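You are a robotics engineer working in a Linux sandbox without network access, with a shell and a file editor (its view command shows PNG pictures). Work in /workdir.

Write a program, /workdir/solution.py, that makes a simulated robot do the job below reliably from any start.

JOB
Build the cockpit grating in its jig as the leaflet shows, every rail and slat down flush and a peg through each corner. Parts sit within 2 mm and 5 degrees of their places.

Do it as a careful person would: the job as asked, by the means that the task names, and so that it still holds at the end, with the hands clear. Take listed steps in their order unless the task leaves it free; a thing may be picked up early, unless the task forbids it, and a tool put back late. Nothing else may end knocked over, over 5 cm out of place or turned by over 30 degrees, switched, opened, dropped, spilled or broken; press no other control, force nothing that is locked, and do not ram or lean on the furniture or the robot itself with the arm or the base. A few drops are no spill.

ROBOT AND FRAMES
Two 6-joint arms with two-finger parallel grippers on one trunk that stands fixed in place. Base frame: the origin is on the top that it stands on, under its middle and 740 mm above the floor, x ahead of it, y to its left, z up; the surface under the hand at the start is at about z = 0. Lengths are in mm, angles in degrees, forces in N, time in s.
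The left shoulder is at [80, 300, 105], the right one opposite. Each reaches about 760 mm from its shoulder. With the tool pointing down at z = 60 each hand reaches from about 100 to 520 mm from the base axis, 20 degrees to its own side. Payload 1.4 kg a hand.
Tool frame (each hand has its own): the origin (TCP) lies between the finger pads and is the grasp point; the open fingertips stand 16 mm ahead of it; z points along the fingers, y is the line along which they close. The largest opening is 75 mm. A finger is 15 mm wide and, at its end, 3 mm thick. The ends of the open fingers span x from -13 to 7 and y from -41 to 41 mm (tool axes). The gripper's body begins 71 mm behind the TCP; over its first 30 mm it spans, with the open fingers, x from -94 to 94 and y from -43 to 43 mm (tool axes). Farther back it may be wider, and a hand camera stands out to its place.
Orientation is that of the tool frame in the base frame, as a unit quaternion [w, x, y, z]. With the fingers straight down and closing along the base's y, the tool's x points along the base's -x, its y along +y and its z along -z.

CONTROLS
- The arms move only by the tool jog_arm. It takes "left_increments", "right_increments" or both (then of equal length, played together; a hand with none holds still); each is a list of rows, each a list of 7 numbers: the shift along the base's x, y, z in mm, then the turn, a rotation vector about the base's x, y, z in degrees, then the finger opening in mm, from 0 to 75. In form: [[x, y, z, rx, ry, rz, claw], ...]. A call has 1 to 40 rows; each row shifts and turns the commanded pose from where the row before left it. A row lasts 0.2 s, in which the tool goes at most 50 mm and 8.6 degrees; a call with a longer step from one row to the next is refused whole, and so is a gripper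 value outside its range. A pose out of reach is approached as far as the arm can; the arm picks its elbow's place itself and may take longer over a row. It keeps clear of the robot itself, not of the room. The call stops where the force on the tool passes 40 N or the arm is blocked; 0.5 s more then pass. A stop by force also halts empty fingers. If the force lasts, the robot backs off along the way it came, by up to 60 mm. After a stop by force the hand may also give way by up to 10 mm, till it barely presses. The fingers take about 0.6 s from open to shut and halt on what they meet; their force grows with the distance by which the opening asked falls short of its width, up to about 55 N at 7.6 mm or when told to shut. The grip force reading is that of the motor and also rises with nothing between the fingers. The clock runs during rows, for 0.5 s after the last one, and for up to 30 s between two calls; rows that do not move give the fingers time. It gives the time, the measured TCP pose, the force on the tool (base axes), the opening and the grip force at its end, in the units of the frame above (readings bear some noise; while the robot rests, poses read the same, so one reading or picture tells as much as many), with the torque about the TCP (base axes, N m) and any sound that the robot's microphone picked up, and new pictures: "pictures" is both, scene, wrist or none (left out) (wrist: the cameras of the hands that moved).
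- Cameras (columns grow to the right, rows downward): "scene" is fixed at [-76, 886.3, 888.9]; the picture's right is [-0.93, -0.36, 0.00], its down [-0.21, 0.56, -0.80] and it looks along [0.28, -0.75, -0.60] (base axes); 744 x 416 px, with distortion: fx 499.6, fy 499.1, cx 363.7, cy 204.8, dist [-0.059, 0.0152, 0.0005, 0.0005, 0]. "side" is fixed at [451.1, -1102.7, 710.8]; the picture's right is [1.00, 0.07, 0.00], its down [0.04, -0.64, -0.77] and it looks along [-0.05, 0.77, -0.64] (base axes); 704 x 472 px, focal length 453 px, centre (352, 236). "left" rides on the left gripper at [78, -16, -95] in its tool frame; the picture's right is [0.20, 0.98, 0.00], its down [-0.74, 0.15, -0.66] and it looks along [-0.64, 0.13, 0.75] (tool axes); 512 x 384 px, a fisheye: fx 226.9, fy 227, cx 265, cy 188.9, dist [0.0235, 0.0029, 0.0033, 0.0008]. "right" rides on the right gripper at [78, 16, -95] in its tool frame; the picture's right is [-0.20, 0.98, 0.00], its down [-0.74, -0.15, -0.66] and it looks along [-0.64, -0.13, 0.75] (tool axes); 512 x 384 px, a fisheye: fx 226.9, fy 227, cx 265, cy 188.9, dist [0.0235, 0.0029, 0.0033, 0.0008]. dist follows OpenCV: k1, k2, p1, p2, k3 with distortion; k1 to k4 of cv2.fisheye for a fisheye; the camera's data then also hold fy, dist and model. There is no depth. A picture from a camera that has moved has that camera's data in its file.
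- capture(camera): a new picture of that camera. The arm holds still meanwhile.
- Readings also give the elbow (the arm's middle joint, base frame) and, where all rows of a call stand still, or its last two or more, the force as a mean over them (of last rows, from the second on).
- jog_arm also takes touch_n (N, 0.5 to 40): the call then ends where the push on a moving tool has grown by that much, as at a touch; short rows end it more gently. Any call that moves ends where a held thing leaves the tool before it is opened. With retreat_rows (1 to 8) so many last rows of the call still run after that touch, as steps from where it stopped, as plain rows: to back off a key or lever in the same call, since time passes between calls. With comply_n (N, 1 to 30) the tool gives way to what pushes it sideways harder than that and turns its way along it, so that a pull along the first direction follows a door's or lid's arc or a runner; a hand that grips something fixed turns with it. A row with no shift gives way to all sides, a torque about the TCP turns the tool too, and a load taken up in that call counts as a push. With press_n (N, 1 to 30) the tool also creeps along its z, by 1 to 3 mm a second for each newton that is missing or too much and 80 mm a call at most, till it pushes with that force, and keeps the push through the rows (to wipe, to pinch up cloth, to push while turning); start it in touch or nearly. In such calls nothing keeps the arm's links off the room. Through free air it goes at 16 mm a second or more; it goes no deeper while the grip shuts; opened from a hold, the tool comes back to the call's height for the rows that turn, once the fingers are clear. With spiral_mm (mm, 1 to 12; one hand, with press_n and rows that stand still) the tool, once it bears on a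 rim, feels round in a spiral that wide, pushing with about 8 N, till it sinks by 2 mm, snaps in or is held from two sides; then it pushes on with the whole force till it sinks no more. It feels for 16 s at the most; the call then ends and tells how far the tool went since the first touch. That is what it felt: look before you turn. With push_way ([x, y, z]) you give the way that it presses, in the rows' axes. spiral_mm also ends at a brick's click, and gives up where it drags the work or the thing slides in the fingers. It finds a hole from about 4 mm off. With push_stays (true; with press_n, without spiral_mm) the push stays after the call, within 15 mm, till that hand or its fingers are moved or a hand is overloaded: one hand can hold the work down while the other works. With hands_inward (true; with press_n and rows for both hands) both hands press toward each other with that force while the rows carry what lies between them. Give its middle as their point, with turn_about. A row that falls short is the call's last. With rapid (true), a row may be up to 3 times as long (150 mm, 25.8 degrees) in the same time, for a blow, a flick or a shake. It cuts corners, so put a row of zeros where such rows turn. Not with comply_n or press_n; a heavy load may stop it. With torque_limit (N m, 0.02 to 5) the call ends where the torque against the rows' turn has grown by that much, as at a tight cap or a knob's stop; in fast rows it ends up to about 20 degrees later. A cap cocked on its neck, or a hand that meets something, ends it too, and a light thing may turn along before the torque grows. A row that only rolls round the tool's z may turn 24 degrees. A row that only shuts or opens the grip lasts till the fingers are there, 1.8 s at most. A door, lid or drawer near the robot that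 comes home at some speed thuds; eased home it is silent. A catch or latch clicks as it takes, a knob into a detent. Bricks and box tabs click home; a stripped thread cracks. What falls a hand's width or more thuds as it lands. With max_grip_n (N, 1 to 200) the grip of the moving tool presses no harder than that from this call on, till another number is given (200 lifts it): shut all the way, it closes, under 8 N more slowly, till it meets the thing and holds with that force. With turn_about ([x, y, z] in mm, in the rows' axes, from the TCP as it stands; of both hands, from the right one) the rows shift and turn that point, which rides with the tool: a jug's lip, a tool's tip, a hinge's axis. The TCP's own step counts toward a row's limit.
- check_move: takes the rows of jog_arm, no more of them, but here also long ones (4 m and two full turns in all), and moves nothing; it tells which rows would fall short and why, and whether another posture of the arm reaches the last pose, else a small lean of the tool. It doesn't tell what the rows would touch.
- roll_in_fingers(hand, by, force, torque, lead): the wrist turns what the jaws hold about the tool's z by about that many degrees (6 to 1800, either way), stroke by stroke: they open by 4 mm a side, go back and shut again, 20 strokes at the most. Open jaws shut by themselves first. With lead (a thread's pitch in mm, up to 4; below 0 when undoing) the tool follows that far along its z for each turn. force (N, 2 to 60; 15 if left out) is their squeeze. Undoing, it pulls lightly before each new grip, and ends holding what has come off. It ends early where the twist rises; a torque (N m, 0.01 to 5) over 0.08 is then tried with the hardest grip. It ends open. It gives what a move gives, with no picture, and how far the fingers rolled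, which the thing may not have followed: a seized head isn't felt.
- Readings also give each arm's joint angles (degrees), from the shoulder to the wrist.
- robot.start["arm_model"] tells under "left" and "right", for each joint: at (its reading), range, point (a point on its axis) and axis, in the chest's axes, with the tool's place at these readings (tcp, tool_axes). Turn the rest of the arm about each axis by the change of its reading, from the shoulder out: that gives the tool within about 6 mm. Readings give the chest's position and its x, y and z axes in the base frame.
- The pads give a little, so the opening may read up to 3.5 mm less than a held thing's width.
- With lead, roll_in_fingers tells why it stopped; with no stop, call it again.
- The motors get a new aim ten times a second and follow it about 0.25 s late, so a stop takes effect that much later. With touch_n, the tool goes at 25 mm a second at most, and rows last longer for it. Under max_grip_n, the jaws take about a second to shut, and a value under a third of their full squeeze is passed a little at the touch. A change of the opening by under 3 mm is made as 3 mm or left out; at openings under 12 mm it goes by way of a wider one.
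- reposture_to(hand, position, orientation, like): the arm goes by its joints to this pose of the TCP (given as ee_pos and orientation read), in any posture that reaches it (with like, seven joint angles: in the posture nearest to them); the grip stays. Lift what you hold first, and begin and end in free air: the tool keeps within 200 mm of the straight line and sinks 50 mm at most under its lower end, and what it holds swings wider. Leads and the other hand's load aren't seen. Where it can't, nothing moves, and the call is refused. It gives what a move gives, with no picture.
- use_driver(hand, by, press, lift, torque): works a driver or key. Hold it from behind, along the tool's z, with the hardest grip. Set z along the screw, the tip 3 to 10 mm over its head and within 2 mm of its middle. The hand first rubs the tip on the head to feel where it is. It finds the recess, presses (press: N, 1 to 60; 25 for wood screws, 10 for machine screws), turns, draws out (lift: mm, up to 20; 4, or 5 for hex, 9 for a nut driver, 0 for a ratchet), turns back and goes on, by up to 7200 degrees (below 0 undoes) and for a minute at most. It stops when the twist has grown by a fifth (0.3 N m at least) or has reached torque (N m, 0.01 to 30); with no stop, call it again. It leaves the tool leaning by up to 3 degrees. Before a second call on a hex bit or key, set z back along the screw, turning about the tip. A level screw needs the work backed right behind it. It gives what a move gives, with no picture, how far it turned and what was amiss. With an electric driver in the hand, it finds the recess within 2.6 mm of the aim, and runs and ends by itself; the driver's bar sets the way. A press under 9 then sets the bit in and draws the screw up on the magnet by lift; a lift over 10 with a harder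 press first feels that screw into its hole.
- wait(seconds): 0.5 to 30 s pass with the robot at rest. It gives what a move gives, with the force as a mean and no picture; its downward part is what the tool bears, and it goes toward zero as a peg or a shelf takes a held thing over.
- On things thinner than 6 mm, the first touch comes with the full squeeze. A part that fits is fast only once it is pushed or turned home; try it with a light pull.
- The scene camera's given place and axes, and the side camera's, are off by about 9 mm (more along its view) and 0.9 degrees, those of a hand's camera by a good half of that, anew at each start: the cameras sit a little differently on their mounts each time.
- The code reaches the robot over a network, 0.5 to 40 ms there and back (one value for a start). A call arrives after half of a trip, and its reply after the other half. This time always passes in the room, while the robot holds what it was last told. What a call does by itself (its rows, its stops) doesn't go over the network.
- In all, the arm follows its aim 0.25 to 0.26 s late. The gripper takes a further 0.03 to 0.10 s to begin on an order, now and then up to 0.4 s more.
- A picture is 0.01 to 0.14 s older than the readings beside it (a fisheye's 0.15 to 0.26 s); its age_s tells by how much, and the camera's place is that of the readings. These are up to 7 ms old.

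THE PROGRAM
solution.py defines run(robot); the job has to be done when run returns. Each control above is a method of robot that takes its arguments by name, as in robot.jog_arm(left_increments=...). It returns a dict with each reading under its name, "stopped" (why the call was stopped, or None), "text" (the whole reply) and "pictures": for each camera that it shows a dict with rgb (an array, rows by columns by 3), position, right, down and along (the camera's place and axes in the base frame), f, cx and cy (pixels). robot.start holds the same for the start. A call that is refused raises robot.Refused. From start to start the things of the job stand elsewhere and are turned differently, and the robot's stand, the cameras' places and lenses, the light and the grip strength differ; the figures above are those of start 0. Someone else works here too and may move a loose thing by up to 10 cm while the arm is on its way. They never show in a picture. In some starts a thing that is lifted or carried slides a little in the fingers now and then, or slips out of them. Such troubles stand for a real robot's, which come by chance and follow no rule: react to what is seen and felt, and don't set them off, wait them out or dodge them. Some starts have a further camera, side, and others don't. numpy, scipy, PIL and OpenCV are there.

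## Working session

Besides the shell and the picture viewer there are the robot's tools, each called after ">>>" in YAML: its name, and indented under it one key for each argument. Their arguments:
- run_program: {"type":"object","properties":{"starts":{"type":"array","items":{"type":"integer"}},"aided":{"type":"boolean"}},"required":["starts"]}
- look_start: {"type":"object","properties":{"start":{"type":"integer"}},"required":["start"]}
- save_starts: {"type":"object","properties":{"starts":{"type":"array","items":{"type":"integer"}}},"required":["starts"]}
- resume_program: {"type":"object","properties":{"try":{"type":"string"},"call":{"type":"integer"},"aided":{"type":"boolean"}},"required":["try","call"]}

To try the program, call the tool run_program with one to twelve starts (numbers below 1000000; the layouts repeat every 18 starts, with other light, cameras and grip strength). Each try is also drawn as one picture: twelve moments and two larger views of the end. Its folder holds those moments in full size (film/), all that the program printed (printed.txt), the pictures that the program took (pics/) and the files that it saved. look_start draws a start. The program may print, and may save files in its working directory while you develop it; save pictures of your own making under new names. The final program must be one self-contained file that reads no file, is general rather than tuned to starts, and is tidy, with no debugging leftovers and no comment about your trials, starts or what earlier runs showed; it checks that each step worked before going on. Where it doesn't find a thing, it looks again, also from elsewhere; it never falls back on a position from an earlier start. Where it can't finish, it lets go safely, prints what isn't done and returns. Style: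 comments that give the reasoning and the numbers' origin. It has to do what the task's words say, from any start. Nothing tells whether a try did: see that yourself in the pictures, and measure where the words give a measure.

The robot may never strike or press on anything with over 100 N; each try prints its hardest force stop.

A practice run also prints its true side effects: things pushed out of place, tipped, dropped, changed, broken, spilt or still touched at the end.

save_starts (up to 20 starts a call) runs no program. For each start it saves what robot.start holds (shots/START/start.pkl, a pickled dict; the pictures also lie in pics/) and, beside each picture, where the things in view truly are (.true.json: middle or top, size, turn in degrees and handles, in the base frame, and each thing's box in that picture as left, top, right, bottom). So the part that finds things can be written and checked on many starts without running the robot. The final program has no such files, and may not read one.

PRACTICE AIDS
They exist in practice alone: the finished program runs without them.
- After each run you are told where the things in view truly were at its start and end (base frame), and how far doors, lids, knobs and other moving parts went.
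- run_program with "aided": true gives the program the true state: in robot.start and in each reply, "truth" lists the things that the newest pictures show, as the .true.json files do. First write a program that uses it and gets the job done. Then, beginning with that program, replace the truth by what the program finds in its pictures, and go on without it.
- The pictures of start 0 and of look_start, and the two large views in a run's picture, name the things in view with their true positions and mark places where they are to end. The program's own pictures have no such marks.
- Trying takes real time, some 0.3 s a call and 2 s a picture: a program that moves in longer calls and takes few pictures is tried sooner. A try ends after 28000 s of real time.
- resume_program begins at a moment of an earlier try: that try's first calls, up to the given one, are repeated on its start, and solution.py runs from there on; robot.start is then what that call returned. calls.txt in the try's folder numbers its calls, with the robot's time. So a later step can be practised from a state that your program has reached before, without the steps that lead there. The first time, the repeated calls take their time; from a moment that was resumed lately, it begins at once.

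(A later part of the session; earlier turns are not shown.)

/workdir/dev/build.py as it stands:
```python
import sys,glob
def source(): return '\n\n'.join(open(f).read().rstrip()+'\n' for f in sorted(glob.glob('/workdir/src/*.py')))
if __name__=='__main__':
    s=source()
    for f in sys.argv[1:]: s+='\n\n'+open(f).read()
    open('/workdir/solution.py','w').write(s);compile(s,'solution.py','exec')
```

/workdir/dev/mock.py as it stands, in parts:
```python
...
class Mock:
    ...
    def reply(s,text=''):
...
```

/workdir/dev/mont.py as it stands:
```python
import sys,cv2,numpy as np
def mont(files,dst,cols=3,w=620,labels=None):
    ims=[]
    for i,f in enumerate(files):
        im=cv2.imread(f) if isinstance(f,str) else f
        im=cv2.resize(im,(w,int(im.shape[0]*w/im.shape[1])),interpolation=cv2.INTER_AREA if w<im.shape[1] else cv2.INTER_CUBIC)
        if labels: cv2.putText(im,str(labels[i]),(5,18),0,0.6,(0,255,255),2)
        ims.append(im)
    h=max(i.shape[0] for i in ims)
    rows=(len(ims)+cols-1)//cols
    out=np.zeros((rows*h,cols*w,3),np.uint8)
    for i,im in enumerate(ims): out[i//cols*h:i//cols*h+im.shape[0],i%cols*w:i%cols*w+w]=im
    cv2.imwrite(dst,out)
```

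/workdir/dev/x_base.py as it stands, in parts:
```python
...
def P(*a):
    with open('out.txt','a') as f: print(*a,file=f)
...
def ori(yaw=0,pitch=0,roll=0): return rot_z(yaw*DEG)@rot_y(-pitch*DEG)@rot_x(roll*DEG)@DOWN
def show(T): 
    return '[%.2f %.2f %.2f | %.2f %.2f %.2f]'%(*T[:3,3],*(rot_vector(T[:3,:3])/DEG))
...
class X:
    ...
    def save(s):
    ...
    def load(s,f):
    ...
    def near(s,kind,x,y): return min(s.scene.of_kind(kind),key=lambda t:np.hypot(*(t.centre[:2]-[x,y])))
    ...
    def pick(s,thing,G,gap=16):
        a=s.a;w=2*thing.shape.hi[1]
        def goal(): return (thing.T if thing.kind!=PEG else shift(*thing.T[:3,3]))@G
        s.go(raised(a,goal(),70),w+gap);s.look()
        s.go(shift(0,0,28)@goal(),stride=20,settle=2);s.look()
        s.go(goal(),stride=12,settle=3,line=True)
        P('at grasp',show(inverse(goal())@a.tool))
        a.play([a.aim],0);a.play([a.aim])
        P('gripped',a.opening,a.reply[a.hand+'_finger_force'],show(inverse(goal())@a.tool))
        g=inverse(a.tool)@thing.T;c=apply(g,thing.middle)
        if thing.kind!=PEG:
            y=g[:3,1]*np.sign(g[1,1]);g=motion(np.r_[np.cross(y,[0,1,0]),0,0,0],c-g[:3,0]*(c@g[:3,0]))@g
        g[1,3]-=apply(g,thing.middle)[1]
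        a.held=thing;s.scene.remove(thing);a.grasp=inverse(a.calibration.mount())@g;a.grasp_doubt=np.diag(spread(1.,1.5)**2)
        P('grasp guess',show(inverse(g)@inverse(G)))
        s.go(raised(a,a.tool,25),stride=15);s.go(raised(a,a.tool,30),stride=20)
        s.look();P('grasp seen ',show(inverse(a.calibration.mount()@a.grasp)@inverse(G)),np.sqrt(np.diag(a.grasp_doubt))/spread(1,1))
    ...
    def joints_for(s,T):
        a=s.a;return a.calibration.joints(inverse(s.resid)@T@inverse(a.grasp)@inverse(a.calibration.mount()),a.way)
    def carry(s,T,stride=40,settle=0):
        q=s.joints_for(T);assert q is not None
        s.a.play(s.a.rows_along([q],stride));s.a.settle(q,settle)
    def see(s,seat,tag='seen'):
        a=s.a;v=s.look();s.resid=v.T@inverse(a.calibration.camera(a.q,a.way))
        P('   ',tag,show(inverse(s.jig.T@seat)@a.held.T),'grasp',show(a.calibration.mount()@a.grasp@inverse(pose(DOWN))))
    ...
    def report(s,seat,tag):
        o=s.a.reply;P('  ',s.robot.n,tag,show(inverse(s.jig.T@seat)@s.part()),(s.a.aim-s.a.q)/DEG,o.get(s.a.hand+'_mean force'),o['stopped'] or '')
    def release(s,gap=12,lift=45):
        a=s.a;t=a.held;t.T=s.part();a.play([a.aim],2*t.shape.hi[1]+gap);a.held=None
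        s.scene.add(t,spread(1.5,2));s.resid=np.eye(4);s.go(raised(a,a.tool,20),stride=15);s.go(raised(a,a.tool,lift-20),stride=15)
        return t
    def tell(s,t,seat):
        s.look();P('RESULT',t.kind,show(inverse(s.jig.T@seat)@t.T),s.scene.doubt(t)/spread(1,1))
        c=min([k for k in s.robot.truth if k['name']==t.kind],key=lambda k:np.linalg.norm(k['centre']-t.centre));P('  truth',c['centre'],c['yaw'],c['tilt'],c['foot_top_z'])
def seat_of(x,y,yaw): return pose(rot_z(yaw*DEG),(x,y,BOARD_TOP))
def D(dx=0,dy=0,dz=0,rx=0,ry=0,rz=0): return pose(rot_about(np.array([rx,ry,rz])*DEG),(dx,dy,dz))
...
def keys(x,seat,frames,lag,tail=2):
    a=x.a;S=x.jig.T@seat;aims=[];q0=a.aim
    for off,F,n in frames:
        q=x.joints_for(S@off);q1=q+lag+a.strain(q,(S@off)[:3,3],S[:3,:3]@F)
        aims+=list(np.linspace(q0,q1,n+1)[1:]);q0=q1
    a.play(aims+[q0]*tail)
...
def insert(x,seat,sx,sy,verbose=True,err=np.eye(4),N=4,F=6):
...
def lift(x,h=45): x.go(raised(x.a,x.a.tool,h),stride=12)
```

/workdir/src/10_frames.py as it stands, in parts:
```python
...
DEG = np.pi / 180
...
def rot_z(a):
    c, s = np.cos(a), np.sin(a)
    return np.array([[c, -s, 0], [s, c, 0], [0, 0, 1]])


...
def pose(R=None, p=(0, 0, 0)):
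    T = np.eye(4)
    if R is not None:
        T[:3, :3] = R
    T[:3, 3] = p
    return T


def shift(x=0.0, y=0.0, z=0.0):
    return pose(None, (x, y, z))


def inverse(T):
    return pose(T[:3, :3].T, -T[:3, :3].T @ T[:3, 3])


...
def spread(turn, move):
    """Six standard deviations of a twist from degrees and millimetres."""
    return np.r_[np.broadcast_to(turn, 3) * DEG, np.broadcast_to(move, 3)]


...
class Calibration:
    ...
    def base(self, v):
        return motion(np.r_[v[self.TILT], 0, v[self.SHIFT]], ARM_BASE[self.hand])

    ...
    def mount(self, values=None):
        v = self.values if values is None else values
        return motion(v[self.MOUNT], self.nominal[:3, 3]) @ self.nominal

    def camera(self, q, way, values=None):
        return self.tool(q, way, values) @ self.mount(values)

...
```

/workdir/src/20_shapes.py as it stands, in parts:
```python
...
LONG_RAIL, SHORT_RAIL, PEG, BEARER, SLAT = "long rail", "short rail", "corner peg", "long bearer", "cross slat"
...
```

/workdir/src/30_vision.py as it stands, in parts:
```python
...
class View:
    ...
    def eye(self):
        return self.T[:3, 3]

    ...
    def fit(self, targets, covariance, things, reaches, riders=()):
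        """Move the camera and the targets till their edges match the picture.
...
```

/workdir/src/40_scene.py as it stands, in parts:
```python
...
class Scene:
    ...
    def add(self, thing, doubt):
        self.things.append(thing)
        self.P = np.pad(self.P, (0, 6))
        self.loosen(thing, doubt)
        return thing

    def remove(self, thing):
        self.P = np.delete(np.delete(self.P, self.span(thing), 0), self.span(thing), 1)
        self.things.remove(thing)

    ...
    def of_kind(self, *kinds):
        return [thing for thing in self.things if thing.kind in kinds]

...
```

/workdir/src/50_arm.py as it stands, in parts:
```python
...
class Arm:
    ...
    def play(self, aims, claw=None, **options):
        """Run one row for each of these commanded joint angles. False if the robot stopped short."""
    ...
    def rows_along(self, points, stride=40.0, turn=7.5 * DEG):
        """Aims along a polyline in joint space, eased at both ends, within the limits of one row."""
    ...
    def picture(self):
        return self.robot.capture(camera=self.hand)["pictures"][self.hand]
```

>>> resume_program:
  try: "011_start0"
  call: 68
  aided: true

```text
start 0: the program ran to its end; ended at 208 s after 115 calls; force stops 0; side effects: none; picture: runs/014_start0/film.png
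truly, at the start (base frame, mm): long rail middle [365.0, -28.0, 10.0], turned -177.0 degrees; long rail middle [399.0, 43.0, 10.0], turned -4.0 degrees; short rail middle [165.0, -489.0, 10.0], turned -41.0 degrees; short rail middle [312.0, -486.0, 10.0], turned -94.0 degrees; corner peg middle [218.0, -277.0, 17.0], turned -162.0 degrees; corner peg middle [394.0, -623.0, 17.0], turned 140.0 degrees; corner peg middle [243.0, -615.0, 17.0], turned 78.0 degrees; corner peg middle [552.0, -656.0, 17.0], turned -15.0 degrees; long bearer middle [495.0, 136.0, 10.0], turned 7.0 degrees; long bearer middle [483.0, 202.0, 10.0], turned 3.0 degrees; long bearer middle [319.0, 312.0, 10.0], turned -177.0 degrees; cross slat middle [753.0, -488.0, 10.0], turned 78.0 degrees; cross slat middle [440.0, -700.0, 10.0], turned 20.0 degrees; cross slat middle [450.0, -422.0, 10.0], turned -81.0 degrees; cross slat middle [529.0, -407.0, 10.0], turned 91.0 degrees; cross slat middle [386.0, -466.0, 10.0], turned 81.0 degrees
truly, at the end (base frame, mm): long rail middle [394.0, -100.0, 22.0], turned -180.0 degrees; long rail middle [394.0, -281.0, 22.0], turned 0.0 degrees; short rail middle [527.0, -191.0, 22.0], turned 90.0 degrees; short rail middle [263.0, -191.0, 22.0], turned -90.0 degrees; corner peg middle [218.0, -277.0, 17.0], turned -162.0 degrees; corner peg middle [394.0, -623.0, 17.0], turned 140.0 degrees; corner peg middle [243.0, -615.0, 17.0], turned 78.0 degrees; corner peg middle [552.0, -656.0, 17.0], turned -15.0 degrees; long bearer middle [495.0, 136.0, 10.0], turned 7.0 degrees; long bearer middle [483.0, 202.0, 10.0], turned 3.0 degrees; long bearer middle [319.0, 312.0, 10.0], turned -177.0 degrees; cross slat middle [753.0, -488.0, 10.0], turned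 78.0 degrees; cross slat middle [440.0, -700.0, 10.0], turned 20.0 degrees; cross slat middle [450.0, -422.0, 10.0], turned -81.0 degrees; cross slat middle [529.0, -407.0, 10.0], turned 91.0 degrees; cross slat middle [386.0, -466.0, 10.0], turned 81.0 degrees
```

```bash
cd /workdir; grep -v ^look $(ls -d runs/* | tail -1)/out.txt | sed 's/ grasp \[.*//' | grep -v '^   [0-9]' | cut -c1-130
```

```text
===== long rail
at
gripped 31.5 55.4 [-0.99 1.33 -1.51 | -0.28 -0.18 -0.21]
grasp guess [0.79 0.00 1.71 | 0.00 -0.18 0.00]
grasp seen  [0.43 0.14 2.17 | 0.08 -0.11 0.42] [0.26 0.26 0.32 0.12 0.22 0.27]
SAVED at call 86 t 94.6
    above [2.60 1.69 25.54 | 6.75 -0.39 0.00]
    hover [2.93 2.16 13.62 | 6.95 -1.03 -0.05]
    stage0 [-0.68 2.24 4.60 | 7.06 0.09 -0.36]
    stage1 [-0.88 1.67 3.89 | 7.01 0.31 -0.68]
    stage2 [0.06 -0.85 -0.85 | 0.10 -0.32 -0.20]
    stage3 [-0.02 -0.28 -0.98 | 0.22 0.04 -0.30]
RESULT long rail [-0.32 -0.18 -0.43 | 0.20 0.08 -0.20] [0.48 0.18 0.07 0.36 0.19 0.43]
  truth [395.0, -280.0, 22.0] 0.0 0 [12.0, 32.0]
SAVED at call 107 t 118.5
===== short rail
at
gripped 31.5 55.3 [0.23 -0.31 2.00 | 0.16 0.15 0.22]
grasp guess [-0.29 -0.00 -1.94 | -0.00 0.15 -0.00]
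grasp seen  [-0.40 -0.28 -1.67 | -0.61 0.35 0.09] [0.22 0.35 0.28 0.07 0.15 0.34]
SAVED at call 124 t 139.1
    above [2.67 -3.95 28.58 | -0.53 -1.61 0.06]
    hover [2.46 -4.65 15.22 | 0.06 -1.48 0.14]
    stage0 [3.75 -6.36 8.15 | -0.25 -1.96 0.28]
    stage1 [-1.55 -6.64 6.48 | -0.49 -0.50 0.01]
    stage2 [1.14 0.84 -0.60 | 0.27 -0.55 -0.20]
    stage3 [1.16 0.74 -0.61 | 0.36 -0.57 -0.12]
RESULT short rail [0.88 0.53 -0.78 | 0.05 -0.03 -0.09] [0.3  0.6  0.11 0.21 0.32 0.57]
  truth [264.0, -191.0, 22.0] -90.0 0 [12.0, 32.0]
SAVED at call 145 t 162.4
===== short rail
at
gripped 31.5 55.4 [0.41 -0.59 0.71 | 0.01 0.23 -0.07]
grasp guess [-0.23 -0.00 -0.90 | -0.00 0.23 0.00]
grasp seen  [-0.90 -0.05 -1.04 | -0.32 0.33 0.07] [0.13 0.2  0.35 0.12 0.12 0.2 ]
SAVED at call 162 t 184.2
    above [5.00 -1.19 28.57 | -0.16 -1.16 0.56]
    hover [2.86 -2.74 14.75 | 0.37 -1.58 0.01]
    stage0 [-0.90 0.25 1.46 | 1.58 -0.89 -0.14]
    stage1 [-3.66 0.07 0.58 | 1.38 -0.32 -0.25]
    stage2 [-0.96 0.87 -0.89 | 0.66 -0.09 0.02]
    stage3 [-1.03 -0.48 -0.82 | 0.21 -0.06 -0.02]
RESULT short rail [-1.38 -0.53 0.13 | -0.82 0.22 -0.21] [0.2  0.62 0.11 0.2  0.35 0.39]
  truth [527.0, -191.0, 22.0] 90.0 0 [12.0, 32.0]
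SAVED at call 183 t 208.4
```

```bash
cd /workdir && cat >> dev/x_base.py <<'EOF'
def creep(a,q,rows=2):
    aim=q+(a.aim-a.q);a.play(list(np.linspace(a.aim,aim,rows+1)[1:])+[aim])
def approach(x,seat,top,verbose=True):
    a=x.a;S=x.jig.T@seat
    x.resid=np.eye(4);x.carry(S@shift(0,0,20)@top,stride=25);creep(a,x.joints_for(S@shift(0,0,12)@top));x.see(seat,'above')
    for z in (8,4,0): creep(a,x.joints_for(S@shift(0,0,z)@top));x.report(seat,'creep')
    return a.aim-a.q,x.resid
def insert_peg(x,seat,yaw,tilt=13,b=3.5,N=4,F=4):
    a=x.a;t=a.held;seat=seat@D(rz=yaw)
    # keep the peg's own turn as it is held
    g=a.calibration.mount()@a.grasp;a.grasp=a.grasp@pose(rot_z(np.arctan2(-g[0,1],-g[0,0])))
    s=np.sign(tilt)
    lag,r=approach(x,seat,D(-b*s,0,25,0,tilt));x.see(seat,'hover')
    stages=[[(D(-b*s,0,20,0,tilt),(0,0,0),2),(D(-b*s,0,19.5,0,tilt),(0,0,-N),3)],
            [(D(0,0,19,0,tilt),(F*s,0,-N),4)],[(D(0,0,16),(F*s*.7,0,-N),5),(D(0,0,10),(0,0,-N),3)],
            [(D(0,0,6),(4*np.cos(k*np.pi/3),4*np.sin(k*np.pi/3),-5),2) for k in range(8)]+[(D(),(0,0,-6),2)],[(D(),(0,0,-20),4)]]
    for k,st in enumerate(stages):
        x.resid=r;keys(x,seat,st,lag);x.report(seat,k);x.see(seat,f'stage{k}')
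    x.resid=r;keys(x,seat,[(inverse(x.jig.T@seat)@t.T,(0,0,-1),3)],lag,0)
    return (inverse(x.jig.T@seat)@t.T)[2,3]<1.5
EOF
sed -i 's/a.grasp_doubt=np.diag(spread(1.,1.5)\*\*2)/a.grasp_doubt=np.diag(spread(.5,.7)**2)/' dev/x_base.py
cat > dev/x5.py <<'EOF'
def run(robot):
    x=X(robot);x.load('014_start0/state_183.pkl');a=x.a
    for t in x.scene.of_kind(LONG_RAIL,SHORT_RAIL):
        S=x.jig.T@min([seat_of(0,90,180),seat_of(0,-90,0),seat_of(-132,0,-90),seat_of(132,0,90)],key=lambda s:np.abs((x.jig.T@s-t.T)).sum())
        x.scene.remove(t);t.T=S;x.scene.add(t,spread([.02,.02,.15],[.4,.4,.05]))
    for xy,yaw,pitch,seat,syaw in [((218,-277),8,0,seat_of(-132,-90,0),5),((243,-615),-60,10,seat_of(-132,90,0),45),((394,-623),-44,20,seat_of(132,90,0),23)]:
        t=x.near(PEG,*xy);P('=====',xy)
        R=ori(yaw,pitch);G=pose(R,np.array([0,0,27])-R@[2,0,13.5])
        x.pick(t,G,gap=24)
        lift(x,20);x.save()
        for k in range(2):
            if insert_peg(x,seat,syaw,-13): break
            lift(x,25)
        x.release();x.tell(t,seat);lift(x,30);x.save()
EOF
python3 dev/build.py dev/x_base.py dev/x5.py && python3 dev/mock.py 0 aided 2>&1 | tail -8; grep -v ^look dev/mockrun/out.txt | head -24 | cut -c1-150
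```

```text
mock done: calls 136 pics 42 sim s 152 real 15
===== (218, -277)
at grasp [0.28 0.26 -0.58 | -0.07 -0.11 -0.11]
gripped 10.7 50.0 [0.26 0.27 -0.67 | -0.08 -0.01 -0.10]
grasp guess [0.25 -0.06 0.67 | 0.02 0.11 162.10]
grasp seen  [-0.00 -0.05 0.69 | 0.23 0.08 162.11] [0.46 0.5  0.5  0.33 0.27 0.67]
SAVED at call 198 t 15.2
    above [3.76 0.79 37.10 | 0.19 -13.11 -0.01] grasp [2.06 -0.06 41.10 | 0.06 0.24 0.00]
   202 creep [3.96 -0.27 34.06 | -0.05 -13.18 -0.11] [-0.28 -0.71  0.8  -0.61 -0.36 -0.36] [0, 0, 0] 
   203 creep [2.55 -0.27 28.90 | -0.05 -12.99 -0.11] [-0.25 -0.5   0.66 -0.62 -0.31 -0.28] [0, 0, 0] 
   204 creep [3.75 -0.33 25.96 | -0.06 -13.28 -0.11] [-0.22 -0.2   0.68 -0.59 -0.24 -0.22] [0, 0, 0] 
    hover [3.67 -0.23 25.99 | -0.03 -13.23 -0.08] grasp [2.11 -0.03 41.01 | 0.03 0.30 0.00]
   206 0 [-1.88 -0.41 16.53 | -0.06 -12.33 -0.11] [-0.16  0.77  0.6   0.03 -0.22 -0.17] [0, 0, 0] 
    stage0 [-1.91 -0.35 16.69 | -0.05 -12.30 -0.08] grasp [2.11 -0.02 40.97 | 0.03 0.32 -0.00]
   208 1 [-40.48 -0.70 10.20 | -0.12 -4.75 -0.12] [-0.14  0.09  0.62  0.64 -0.17 -0.17] [0, 0, 0] 
    stage1 [-40.57 -0.78 10.32 | -0.11 -4.67 -0.07] grasp [2.15 -0.03 40.92 | 0.02 0.36 0.00]
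   210 2 [-4.17 -0.38 5.68 | -0.17 0.18 -0.11] [-0.26  0.77 -0.29 -0.54 -0.11 -0.05] [0, 0, 0] 
    stage2 [-4.23 -0.33 5.74 | -0.18 0.21 -0.07] grasp [2.15 -0.03 40.90 | 0.02 0.37 -0.00]
   212 3 [-0.38 0.17 0.15 | 0.11 -0.35 -0.83] [-0.23  1.11  1.23 -1.33 -0.4   0.42] [0, 0, 0] 
    stage3 [-1.05 0.08 -0.07 | 0.08 -0.24 -0.75] grasp [2.17 -0.02 40.88 | 0.02 0.38 -0.00]
   214 4 [-3.84 -0.20 -0.21 | -0.02 0.88 -0.82] [-0.03  2.37  3.61 -4.8  -0.32  0.45] [0, 0, 0] 
    stage4 [-3.85 -0.25 -0.19 | -0.02 0.88 -0.75] grasp [2.17 -0.02 40.87 | 0.02 0.38 -0.00]
RESULT corner peg [-2.79 -0.25 0.29 | 0.23 -0.06 4.18] [1.21 1.41 1.5  0.96 0.41 1.62]
  truth [np.float64(261.0), np.float64(-281.0), np.float64(29.0)] -166 0 [np.float64(12.2), 0]
SAVED at call 221 t 39.3
```

>>> resume_program:
  try: "014_start0"
  call: 183
  aided: true

```text
start 0: the program ran to its end; ended at 350 s after 117 calls; force stops 0; side effects: none; picture: runs/015_start0/film.png
truly, at the start (base frame, mm): long rail middle [365.0, -28.0, 10.0], turned -177.0 degrees; long rail middle [399.0, 43.0, 10.0], turned -4.0 degrees; short rail middle [165.0, -489.0, 10.0], turned -41.0 degrees; short rail middle [312.0, -486.0, 10.0], turned -94.0 degrees; corner peg middle [218.0, -277.0, 17.0], turned -162.0 degrees; corner peg middle [394.0, -623.0, 17.0], turned 140.0 degrees; corner peg middle [243.0, -615.0, 17.0], turned 78.0 degrees; corner peg middle [552.0, -656.0, 17.0], turned -15.0 degrees; long bearer middle [495.0, 136.0, 10.0], turned 7.0 degrees; long bearer middle [483.0, 202.0, 10.0], turned 3.0 degrees; long bearer middle [319.0, 312.0, 10.0], turned -177.0 degrees; cross slat middle [753.0, -488.0, 10.0], turned 78.0 degrees; cross slat middle [440.0,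 -700.0, 10.0], turned 20.0 degrees; cross slat middle [450.0, -422.0, 10.0], turned -81.0 degrees; cross slat middle [529.0, -407.0, 10.0], turned 91.0 degrees; cross slat middle [386.0, -466.0, 10.0], turned 81.0 degrees
truly, at the end (base frame, mm): long rail middle [396.0, -99.0, 22.0], turned -180.0 degrees; long rail middle [395.0, -281.0, 22.0], turned 0.0 degrees; short rail middle [527.0, -190.0, 22.0], turned 90.0 degrees; short rail middle [263.0, -189.0, 22.0], turned -90.0 degrees; corner peg middle [192.0, -246.0, 6.0], turned -15.0 degrees; corner peg middle [527.0, -99.0, 29.0], turned -147.0 degrees; corner peg middle [263.0, -99.0, 29.0], turned -177.0 degrees; corner peg middle [552.0, -656.0, 17.0], turned -15.0 degrees; long bearer middle [495.0, 136.0, 10.0], turned 7.0 degrees; long bearer middle [483.0, 202.0, 10.0], turned 3.0 degrees; long bearer middle [319.0, 312.0, 10.0], turned -177.0 degrees; cross slat middle [753.0, -488.0, 10.0], turned 78.0 degrees; cross slat middle [440.0, -700.0, 10.0], turned 20.0 degrees; cross slat middle [450.0, -422.0, 10.0], turned -81.0 degrees; cross slat middle [529.0, -407.0, 10.0], turned 91.0 degrees; cross slat middle [386.0, -466.0, 10.0], turned 81.0 degrees
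```

```bash
cd /workdir; grep -v ^look $(ls -d runs/* | tail -1)/out.txt | grep -v 'creep\|^at' | sed -E 's/^   [0-9]+ [0-9] \[[^]]*\] \[[^]]*\]//' | cut -c1-130
```

```text
===== (218, -277)
STOP time_s: 217.2
left_ee_pos: [396.8, 296.0, 114.9]
left_orientation: [-0.008, -0.001, 1.0, -0.003]
left_contact_force: [0.8, -0.2, 0.3]
left_moment: [0.0, 0.02, -0.03]
left_grip_width: 74.9
left_finger_force: 0.1
left_joint angles: [0.5, 25.3, 0.0, 76.0, 79.6, 89.7, 0.5]
left_elbow: [193.0, 298.9, 344.0]
right_ee_pos: [220.9, -275.4, 47.3]
right_orientation: [0.027, -0.079, 0.996, 0.007]
right_contact_force: [-0.9, -0.2, 0.9]
right_moment: [0.01, 0.01, -0.02]
right_grip_width: 35.3
right_finger_force: 0.0
right_joint angles: [8.4, -15.0, 0.0, 135.0, 57.0, 89.5, -0.6]
right_elbow: [12.1, -307.1, 360.1]
right hand out of reach, approached as far as the arm can: row 4 (row 4: the arm would meet the robot's body; short by 4.0 mm and 
right joints allow a turn about the tool's z of: [130.0, 0.0]
chest position: [0.0, 0.0, 105.1]
chest axes: [[1.0, 0.0, 0.0], [0.0, 1.0, 0.0], [0.0, 0.0, 1.0]]
gripped 10.3 55.0 [-0.85 0.48 -7.36 | -0.17 -0.16 0.10]
grasp guess [-0.95 0.14 7.35 | 0.24 0.24 161.90]
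grasp seen  [-0.86 -0.21 7.13 | 0.18 0.25 161.91] [0.48 0.49 0.49 0.24 0.32 0.67]
SAVED at call 199 t 225.4
    above [3.67 0.70 36.84 | -0.00 -12.92 -0.08] grasp [2.79 -0.31 47.62 | 0.20 0.11 -0.01]
    hover [2.56 -1.63 24.92 | -0.13 -13.09 -0.36] grasp [2.79 -0.28 47.59 | 0.27 0.12 -0.01]
 [1.22, 0.22, 1.69] 
    stage0 [-0.33 -0.63 16.73 | 0.17 -12.49 0.02] grasp [2.80 -0.28 47.62 | 0.30 0.12 -0.02]
 [4.46, 0.9, 1.6] 
    stage1 [-14.04 -1.32 13.18 | 0.14 -10.30 -0.13] grasp [2.82 -0.28 47.62 | 0.30 0.13 -0.02]
 [-4.32, -0.62, 5.2] 
    stage2 [-16.39 -1.32 11.74 | 0.04 2.76 -0.26] grasp [2.87 -0.26 47.59 | 0.29 0.14 -0.04]
 [-1.71, -0.27, 10.34] 
    stage3 [-18.84 -1.21 9.16 | 0.04 3.36 0.07] grasp [2.91 -0.24 47.60 | 0.29 0.15 -0.05]
 [-2.65, -0.6, 13.23] 
    stage4 [-27.33 -0.97 -3.01 | 0.07 5.93 0.03] grasp [2.94 -0.23 47.61 | 0.29 0.16 -0.07]
RESULT corner peg [-26.48 -2.87 -1.53 | -0.23 5.96 5.21] [1.23 1.15 1.5  0.73 0.56 1.84]
  truth [192.0, -246.0, 6.0] -15.0 90 [-2.0, 15.0]
SAVED at call 222 t 252.6
===== (243, -615)
gripped 10.3 55.5 [1.41 1.36 0.51 | 0.13 0.27 -0.09]
grasp guess [1.08 1.03 -0.75 | 0.31 0.11 -77.94]
grasp seen  [0.81 0.43 -0.47 | 0.20 0.14 -77.93] [0.48 0.5  0.49 0.22 0.29 0.66]
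SAVED at call 238 t 269.5
    above [2.05 0.23 37.13 | 0.14 -12.92 0.18] grasp [5.85 -0.18 39.62 | -0.22 9.91 0.00]
    hover [3.68 0.86 26.30 | 0.04 -12.88 0.09] grasp [5.91 -0.17 39.49 | -0.25 9.96 0.01]
 [1.1, 0.57, 4.37] 
    stage0 [0.02 -0.42 14.04 | -0.29 -11.74 0.12] grasp [5.93 -0.15 39.41 | -0.27 10.02 0.01]
 [3.3, 3.12, 3.26] 
    stage1 [-0.29 -0.12 14.52 | -0.34 -12.68 0.04] grasp [5.98 -0.12 39.30 | -0.28 10.08 0.01]
 [0.92, 0.18, 0.97] 
    stage2 [-0.98 -0.32 3.44 | -0.61 0.87 0.29] grasp [6.01 -0.13 39.29 | -0.29 10.12 0.02]
 [1.13, 0.95, 9.04] 
    stage3 [1.46 -0.30 -0.14 | -0.60 -0.01 0.17] grasp [6.02 -0.13 39.28 | -0.30 10.16 0.03]
 [0.88, 0.97, 20.93] 
    stage4 [1.35 -0.40 -0.25 | -0.60 -0.15 0.20] grasp [6.03 -0.14 39.29 | -0.31 10.20 0.04]
RESULT corner peg [0.92 0.61 -0.01 | -0.34 -1.06 45.05] [1.23 1.35 1.5  1.02 0.69 1.46]
  truth [264.0, -99.0, 29.0] -178.0 0 [12.0, 46.0]
SAVED at call 261 t 301.0
===== (394, -623)
gripped 10.3 55.5 [1.04 -0.18 1.85 | 0.13 0.18 0.05]
grasp guess [0.48 0.00 -2.10 | 0.28 0.03 -140.10]
grasp seen  [0.79 0.04 -2.52 | 0.26 0.08 -140.09] [0.48 0.5  0.49 0.2  0.27 0.65]
SAVED at call 277 t 319.2
    above [1.75 2.09 35.43 | -0.03 -12.68 0.22] grasp [9.58 0.08 36.66 | -0.17 19.86 -0.00]
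    hover [4.13 1.86 30.81 | 0.25 -13.60 0.30] grasp [9.63 0.11 36.39 | -0.20 19.95 0.01]
 [0.51, 0.24, 3.03] 
    stage0 [-0.40 -0.01 19.48 | -0.13 -12.38 0.02] grasp [9.65 0.13 36.20 | -0.21 19.99 0.01]
 [5.18, 2.56, 3.97] 
    stage1 [-2.41 -0.72 15.43 | -0.20 -12.29 -0.02] grasp [9.69 0.17 36.12 | -0.20 19.99 -0.01]
 [3.49, 1.66, 6.16] 
    stage2 [-2.89 -0.77 10.21 | -0.18 0.70 0.04] grasp [9.69 0.18 36.09 | -0.18 20.00 -0.01]
 [0.77, 1.1, 6.83] 
    stage3 [-0.90 0.44 0.62 | 0.22 0.45 -0.02] grasp [9.70 0.19 36.01 | -0.18 20.01 -0.00]
 [3.03, 1.08, 19.01] 
    stage4 [-2.80 1.61 -5.32 | 0.37 1.07 -0.12] grasp [9.71 0.19 35.97 | -0.18 20.03 -0.00]
RESULT corner peg [-0.68 0.42 1.10 | 0.20 -0.67 22.89] [1.21 1.39 1.5  1.32 0.45 1.36]
  truth [527.0, -99.0, 29.0] -147.0 0 [12.0, 46.0]
SAVED at call 300 t 349.9
```

```bash
cd /workdir
cat > dev/x6.py <<'EOF'
def run(robot):
    x=X(robot);shots=[];t0=time.time()
    for h,s in (('left',1),('right',-1)):
        a=x.a=x.arms[h]
        for side,azs in ((1,(60,10,-40,-80)),(-1,(-60,-15,35,80))):
            for az in azs:
                q=np.array([az*s,10,-8,-6,-38*side*s,-90*side*s])*DEG
                up=a.q.copy();up[1:4]=q[1:4]
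                if not a.play(a.rows_along([up,q],45,8*DEG)): P('STOP',a.reply['text'][-400:])
                pic=a.picture();shots.append(dict(hand=h,q=a.q,way=a.way,opening=a.opening,picture=pic))
                P(h,az,show(a.calibration.camera(a.q,a.way)),a.calibration.camera(a.q,a.way)[:3,2],a.reply['time_s'],time.time())
        a.play(a.rows_along([np.array([70*s,-10,10,-10,0,0])*DEG],45,8*DEG))
    pickle.dump(shots,open('survey.pkl','wb'))
EOF
python3 dev/build.py dev/x_base.py dev/x6.py && python3 dev/mock.py 0 aided 2>&1 | tail -3; cut -c1-120 dev/mockrun/out.txt
```

```text
mock done: calls 34 pics 18 sim s 52 real 1
left 60 [173.62 598.80 208.76 | 85.48 61.89 46.86] [ 0.91 -0.36 -0.19] 2.7 1798577329.6746879
left 10 [360.79 408.20 208.83 | 99.52 19.73 11.67] [ 0.32 -0.93 -0.19] 5.0 1798577329.7609553
left -40 [336.24 139.16 208.92 | 99.38 -24.41 -24.49] [-0.5  -0.84 -0.19] 7.3 1798577329.8741086
left -80 [167.96 -0.77 208.88 | 88.69 -59.38 -52.74] [-0.93 -0.32 -0.19] 9.4 1798577329.92265
left -60 [186.00 -27.56 211.32 | 41.98 108.47 78.94] [ 0.79  0.58 -0.21] 15.7 1798577330.038404
left -15 [380.81 157.26 211.30 | -3.13 131.17 104.01] [ 0.15  0.97 -0.21] 18.0 1798577330.0986466
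left 35 [375.36 454.27 211.22 | 56.58 -114.06 -99.09] [-0.65  0.73 -0.21] 20.3 1798577330.143657
left 80 [174.07 632.10 211.30 | 85.80 -74.88 -72.80] [-0.98  0.06 -0.21] 22.6 1798577330.1857433
right 60 [170.22 -599.74 209.04 | 67.98 92.64 79.06] [ 0.92  0.35 -0.19] 28.8 1798577330.298208
right 10 [360.71 -408.11 208.98 | 25.60 129.21 107.15] [ 0.32  0.93 -0.19] 31.1 1798577330.431635
right -40 [336.15 -139.16 208.99 | 29.75 -121.17 -98.03] [-0.5   0.84 -0.19] 33.4 1798577330.504765
right -80 [167.94 0.75 208.85 | 62.79 -93.82 -74.17] [-0.93  0.32 -0.19] 35.5 1798577330.55197
right -60 [185.94 27.52 211.24 | 99.37 38.50 46.20] [ 0.79 -0.58 -0.21] 41.8 1798577330.6985545
right -15 [380.85 -157.41 211.28 | 102.69 -2.47 14.42] [ 0.15 -0.97 -0.21] 44.1 1798577330.8061445
right 35 [375.58 -453.99 211.35 | 92.47 -45.87 -21.41] [-0.65 -0.73 -0.21] 46.4 1798577330.863443
right 80 [174.22 -632.06 211.32 | 71.04 -81.38 -52.87] [-0.97 -0.06 -0.21] 48.7 1798577330.9146106
```

```bash
cd /workdir && sed -i 's/-38\*side\*s,-90/36*side*s,-90/' dev/x6.py && python3 dev/build.py dev/x_base.py dev/x6.py && python3 dev/mock.py 0 aided 2>&1 | tail -3; cut -c1-90 dev/mockrun/out.txt | head -8
```

```text
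mock done: calls 34 pics 18 sim s 53 real 2
left 60 [91.82 633.81 352.21 | -146.55 -100.94 -20.52] [ 0.18  0.14 -0.97] 3.3 1798577337.
left 10 [334.21 493.18 352.39 | 171.74 29.76 18.76] [ 0.22 -0.04 -0.97] 5.6 1798577337.614
left -40 [384.17 214.01 352.38 | 164.06 -44.51 13.63] [ 0.11 -0.2  -0.97] 7.9 1798577337.7
left -80 [253.02 25.71 352.41 | 137.15 -96.69 7.90] [-0.04 -0.22 -0.97] 10.0 1798577337.86
left -60 [104.26 -61.97 354.92 | 77.56 161.95 9.04] [ 0.05  0.09 -0.99] 16.3 1798577338.00
left -15 [346.85 74.97 355.04 | -9.73 -177.58 -8.39] [-0.03  0.1  -0.99] 18.6 1798577338.1
left 35 [416.73 375.38 355.02 | 65.54 -163.14 -6.23] [-0.09  0.04 -0.99] 20.9 1798577338.1
left 80 [259.04 605.48 355.05 | 122.16 -124.83 -3.32] [-0.09 -0.04 -0.99] 23.2 1798577338.
```

```bash
cd /workdir && sed -i 's/((1,(60,10,-40,-80)),(-1,(-60,-15,35,80)))/((1,(40,-5,-50)),(-1,(-45,0,45,90)))/' dev/x6.py && python3 dev/build.py dev/x_base.py dev/x6.py && python3 dev/mock.py 0 aided 2>&1 | tail -3
```

```text
mock done: calls 30 pics 16 sim s 49 real 2
```

>>> run_program:
  starts: [0,6,10]
  aided: true

```text
start 0: the program ran to its end; ended at 50 s after 30 calls; force stops 0; side effects: none; picture: runs/016_start0/film.png
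truly, at the start (base frame, mm): long rail middle [365.0, -28.0, 10.0], turned -177.0 degrees; long rail middle [399.0, 43.0, 10.0], turned -4.0 degrees; short rail middle [165.0, -489.0, 10.0], turned -41.0 degrees; short rail middle [312.0, -486.0, 10.0], turned -94.0 degrees; corner peg middle [218.0, -277.0, 17.0], turned -162.0 degrees; corner peg middle [394.0, -623.0, 17.0], turned 140.0 degrees; corner peg middle [243.0, -615.0, 17.0], turned 78.0 degrees; corner peg middle [552.0, -656.0, 17.0], turned -15.0 degrees; long bearer middle [495.0, 136.0, 10.0], turned 7.0 degrees; long bearer middle [483.0, 202.0, 10.0], turned 3.0 degrees; long bearer middle [319.0, 312.0, 10.0], turned -177.0 degrees; cross slat middle [753.0, -488.0, 10.0], turned 78.0 degrees; cross slat middle [440.0, -700.0, 10.0], turned 20.0 degrees; cross slat middle [450.0, -422.0, 10.0], turned -81.0 degrees; cross slat middle [529.0, -407.0, 10.0], turned 91.0 degrees; cross slat middle [386.0, -466.0, 10.0], turned 81.0 degrees
truly, at the end (base frame, mm): long rail middle [365.0, -28.0, 10.0], turned -177.0 degrees; long rail middle [399.0, 43.0, 10.0], turned -4.0 degrees; short rail middle [165.0, -489.0, 10.0], turned -41.0 degrees; short rail middle [312.0, -486.0, 10.0], turned -94.0 degrees; corner peg middle [218.0, -277.0, 17.0], turned -162.0 degrees; corner peg middle [394.0, -623.0, 17.0], turned 140.0 degrees; corner peg middle [243.0, -615.0, 17.0], turned 78.0 degrees; corner peg middle [552.0, -656.0, 17.0], turned -15.0 degrees; long bearer middle [495.0, 136.0, 10.0], turned 7.0 degrees; long bearer middle [483.0, 202.0, 10.0], turned 3.0 degrees; long bearer middle [319.0, 312.0, 10.0], turned -177.0 degrees; cross slat middle [753.0, -488.0, 10.0], turned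 78.0 degrees; cross slat middle [440.0, -700.0, 10.0], turned 20.0 degrees; cross slat middle [450.0, -422.0, 10.0], turned -81.0 degrees; cross slat middle [529.0, -407.0, 10.0], turned 91.0 degrees; cross slat middle [386.0, -466.0, 10.0], turned 81.0 degrees

start 6: the program ran to its end; ended at 49 s after 30 calls; force stops 0; side effects: none; picture: runs/016_start6/film.png
truly, at the start (base frame, mm): long rail middle [424.0, -153.0, 10.0], turned -180.0 degrees; long rail middle [297.0, -41.0, 10.0], turned -8.0 degrees; short rail middle [99.0, -448.0, 10.0], turned -177.0 degrees; short rail middle [281.0, -531.0, 10.0], turned 71.0 degrees; corner peg middle [633.0, -537.0, 17.0], turned -172.0 degrees; corner peg middle [443.0, -453.0, 17.0], turned -159.0 degrees; corner peg middle [71.0, -507.0, 17.0], turned 132.0 degrees; corner peg middle [373.0, -773.0, 17.0], turned -40.0 degrees; long bearer middle [368.0, 51.0, 10.0], turned -176.0 degrees; long bearer middle [438.0, 230.0, 10.0], turned -163.0 degrees; long bearer middle [394.0, 109.0, 10.0], turned 6.0 degrees; cross slat middle [387.0, -562.0, 10.0], turned -92.0 degrees; cross slat middle [490.0, -822.0, 10.0], turned -162.0 degrees; cross slat middle [488.0, -496.0, 11.0], turned 92.0 degrees; cross slat middle [693.0, -687.0, 10.0], turned 93.0 degrees; cross slat middle [548.0, -510.0, 10.0], turned -93.0 degrees
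truly, at the end (base frame, mm): long rail middle [424.0, -153.0, 10.0], turned -180.0 degrees; long rail middle [297.0, -41.0, 10.0], turned -8.0 degrees; short rail middle [99.0, -448.0, 10.0], turned -177.0 degrees; short rail middle [281.0, -531.0, 10.0], turned 71.0 degrees; corner peg middle [633.0, -537.0, 17.0], turned -172.0 degrees; corner peg middle [443.0, -453.0, 17.0], turned -159.0 degrees; corner peg middle [71.0, -507.0, 17.0], turned 132.0 degrees; corner peg middle [373.0, -773.0, 17.0], turned -40.0 degrees; long bearer middle [368.0, 51.0, 10.0], turned -176.0 degrees; long bearer middle [438.0, 230.0, 10.0], turned -163.0 degrees; long bearer middle [394.0, 109.0, 10.0], turned 6.0 degrees; cross slat middle [387.0, -562.0, 10.0], turned -92.0 degrees; cross slat middle [490.0, -822.0, 10.0], turned -162.0 degrees; cross slat middle [488.0, -496.0, 11.0], turned 92.0 degrees; cross slat middle [693.0, -687.0, 10.0], turned 93.0 degrees; cross slat middle [548.0, -510.0, 10.0], turned -93.0 degrees

start 10: the program ran to its end; ended at 49 s after 30 calls; force stops 0; side effects: none; picture: runs/016_start10/film.png
truly, at the start (base frame, mm): long rail middle [417.0, 353.0, 10.0], turned -178.0 degrees; long rail middle [266.0, 441.0, 10.0], turned 172.0 degrees; short rail middle [146.0, 59.0, 10.0], turned -97.0 degrees; short rail middle [250.0, -11.0, 10.0], turned 110.0 degrees; corner peg middle [559.0, -316.0, 17.0], turned -140.0 degrees; corner peg middle [580.0, -249.0, 17.0], turned 72.0 degrees; corner peg middle [409.0, -52.0, 17.0], turned -93.0 degrees; corner peg middle [403.0, -268.0, 17.0], turned 69.0 degrees; long bearer middle [389.0, 514.0, 10.0], turned 2.0 degrees; long bearer middle [400.0, 571.0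, 10.0], turned 6.0 degrees; long bearer middle [483.0, 714.0, 10.0], turned -47.0 degrees; cross slat middle [354.0, -39.0, 10.0], turned -75.0 degrees; cross slat middle [688.0, -106.0, 10.0], turned 126.0 degrees; cross slat middle [462.0, -24.0, 10.0], turned -96.0 degrees; cross slat middle [528.0, -39.0, 10.0], turned -91.0 degrees; cross slat middle [565.0, -45.0, 10.0], turned -90.0 degrees
truly, at the end (base frame, mm): long rail middle [417.0, 353.0, 10.0], turned -178.0 degrees; long rail middle [266.0, 441.0, 10.0], turned 172.0 degrees; short rail middle [146.0, 59.0, 10.0], turned -97.0 degrees; short rail middle [250.0, -11.0, 10.0], turned 110.0 degrees; corner peg middle [559.0, -316.0, 17.0], turned -140.0 degrees; corner peg middle [580.0, -249.0, 17.0], turned 72.0 degrees; corner peg middle [409.0, -52.0, 17.0], turned -93.0 degrees; corner peg middle [403.0, -268.0, 17.0], turned 69.0 degrees; long bearer middle [389.0, 514.0, 10.0], turned 2.0 degrees; long bearer middle [400.0, 571.0, 10.0], turned 6.0 degrees; long bearer middle [483.0, 714.0, 10.0], turned -47.0 degrees; cross slat middle [354.0, -39.0, 10.0], turned -75.0 degrees; cross slat middle [688.0, -106.0, 10.0], turned 126.0 degrees; cross slat middle [462.0, -24.0, 10.0], turned -96.0 degrees; cross slat middle [528.0, -39.0, 10.0], turned -91.0 degrees; cross slat middle [565.0, -45.0, 10.0], turned -90.0 degrees
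```

```bash
cd /workdir; for d in $(ls -d runs/* | tail -3); do echo $d; grep -c STOP $d/out.txt; head -1 $d/out.txt | awk '{print $NF}'; tail -1 $d/out.txt | awk '{print $(NF-1), $NF}'; done; python3 - <<'EOF'
import pickle,glob,sys
sys.path.insert(0,'/workdir/dev')
from mont import mont
S=pickle.load(open(sorted(glob.glob('/workdir/runs/*start0/survey.pkl'))[-1],'rb'))
mont([s['picture']['rgb'][:,:,::-1] for s in S],'/workdir/dev/a.png',4,490)
EOF
```

```text
runs/016_start0
0
1798577366.4636114
46.2 1798577397.647077
runs/016_start10
0
1798577366.3472517
45.5 1798577396.3057218
runs/016_start6
0
1798577366.6897569
45.1 1798577395.885163
```

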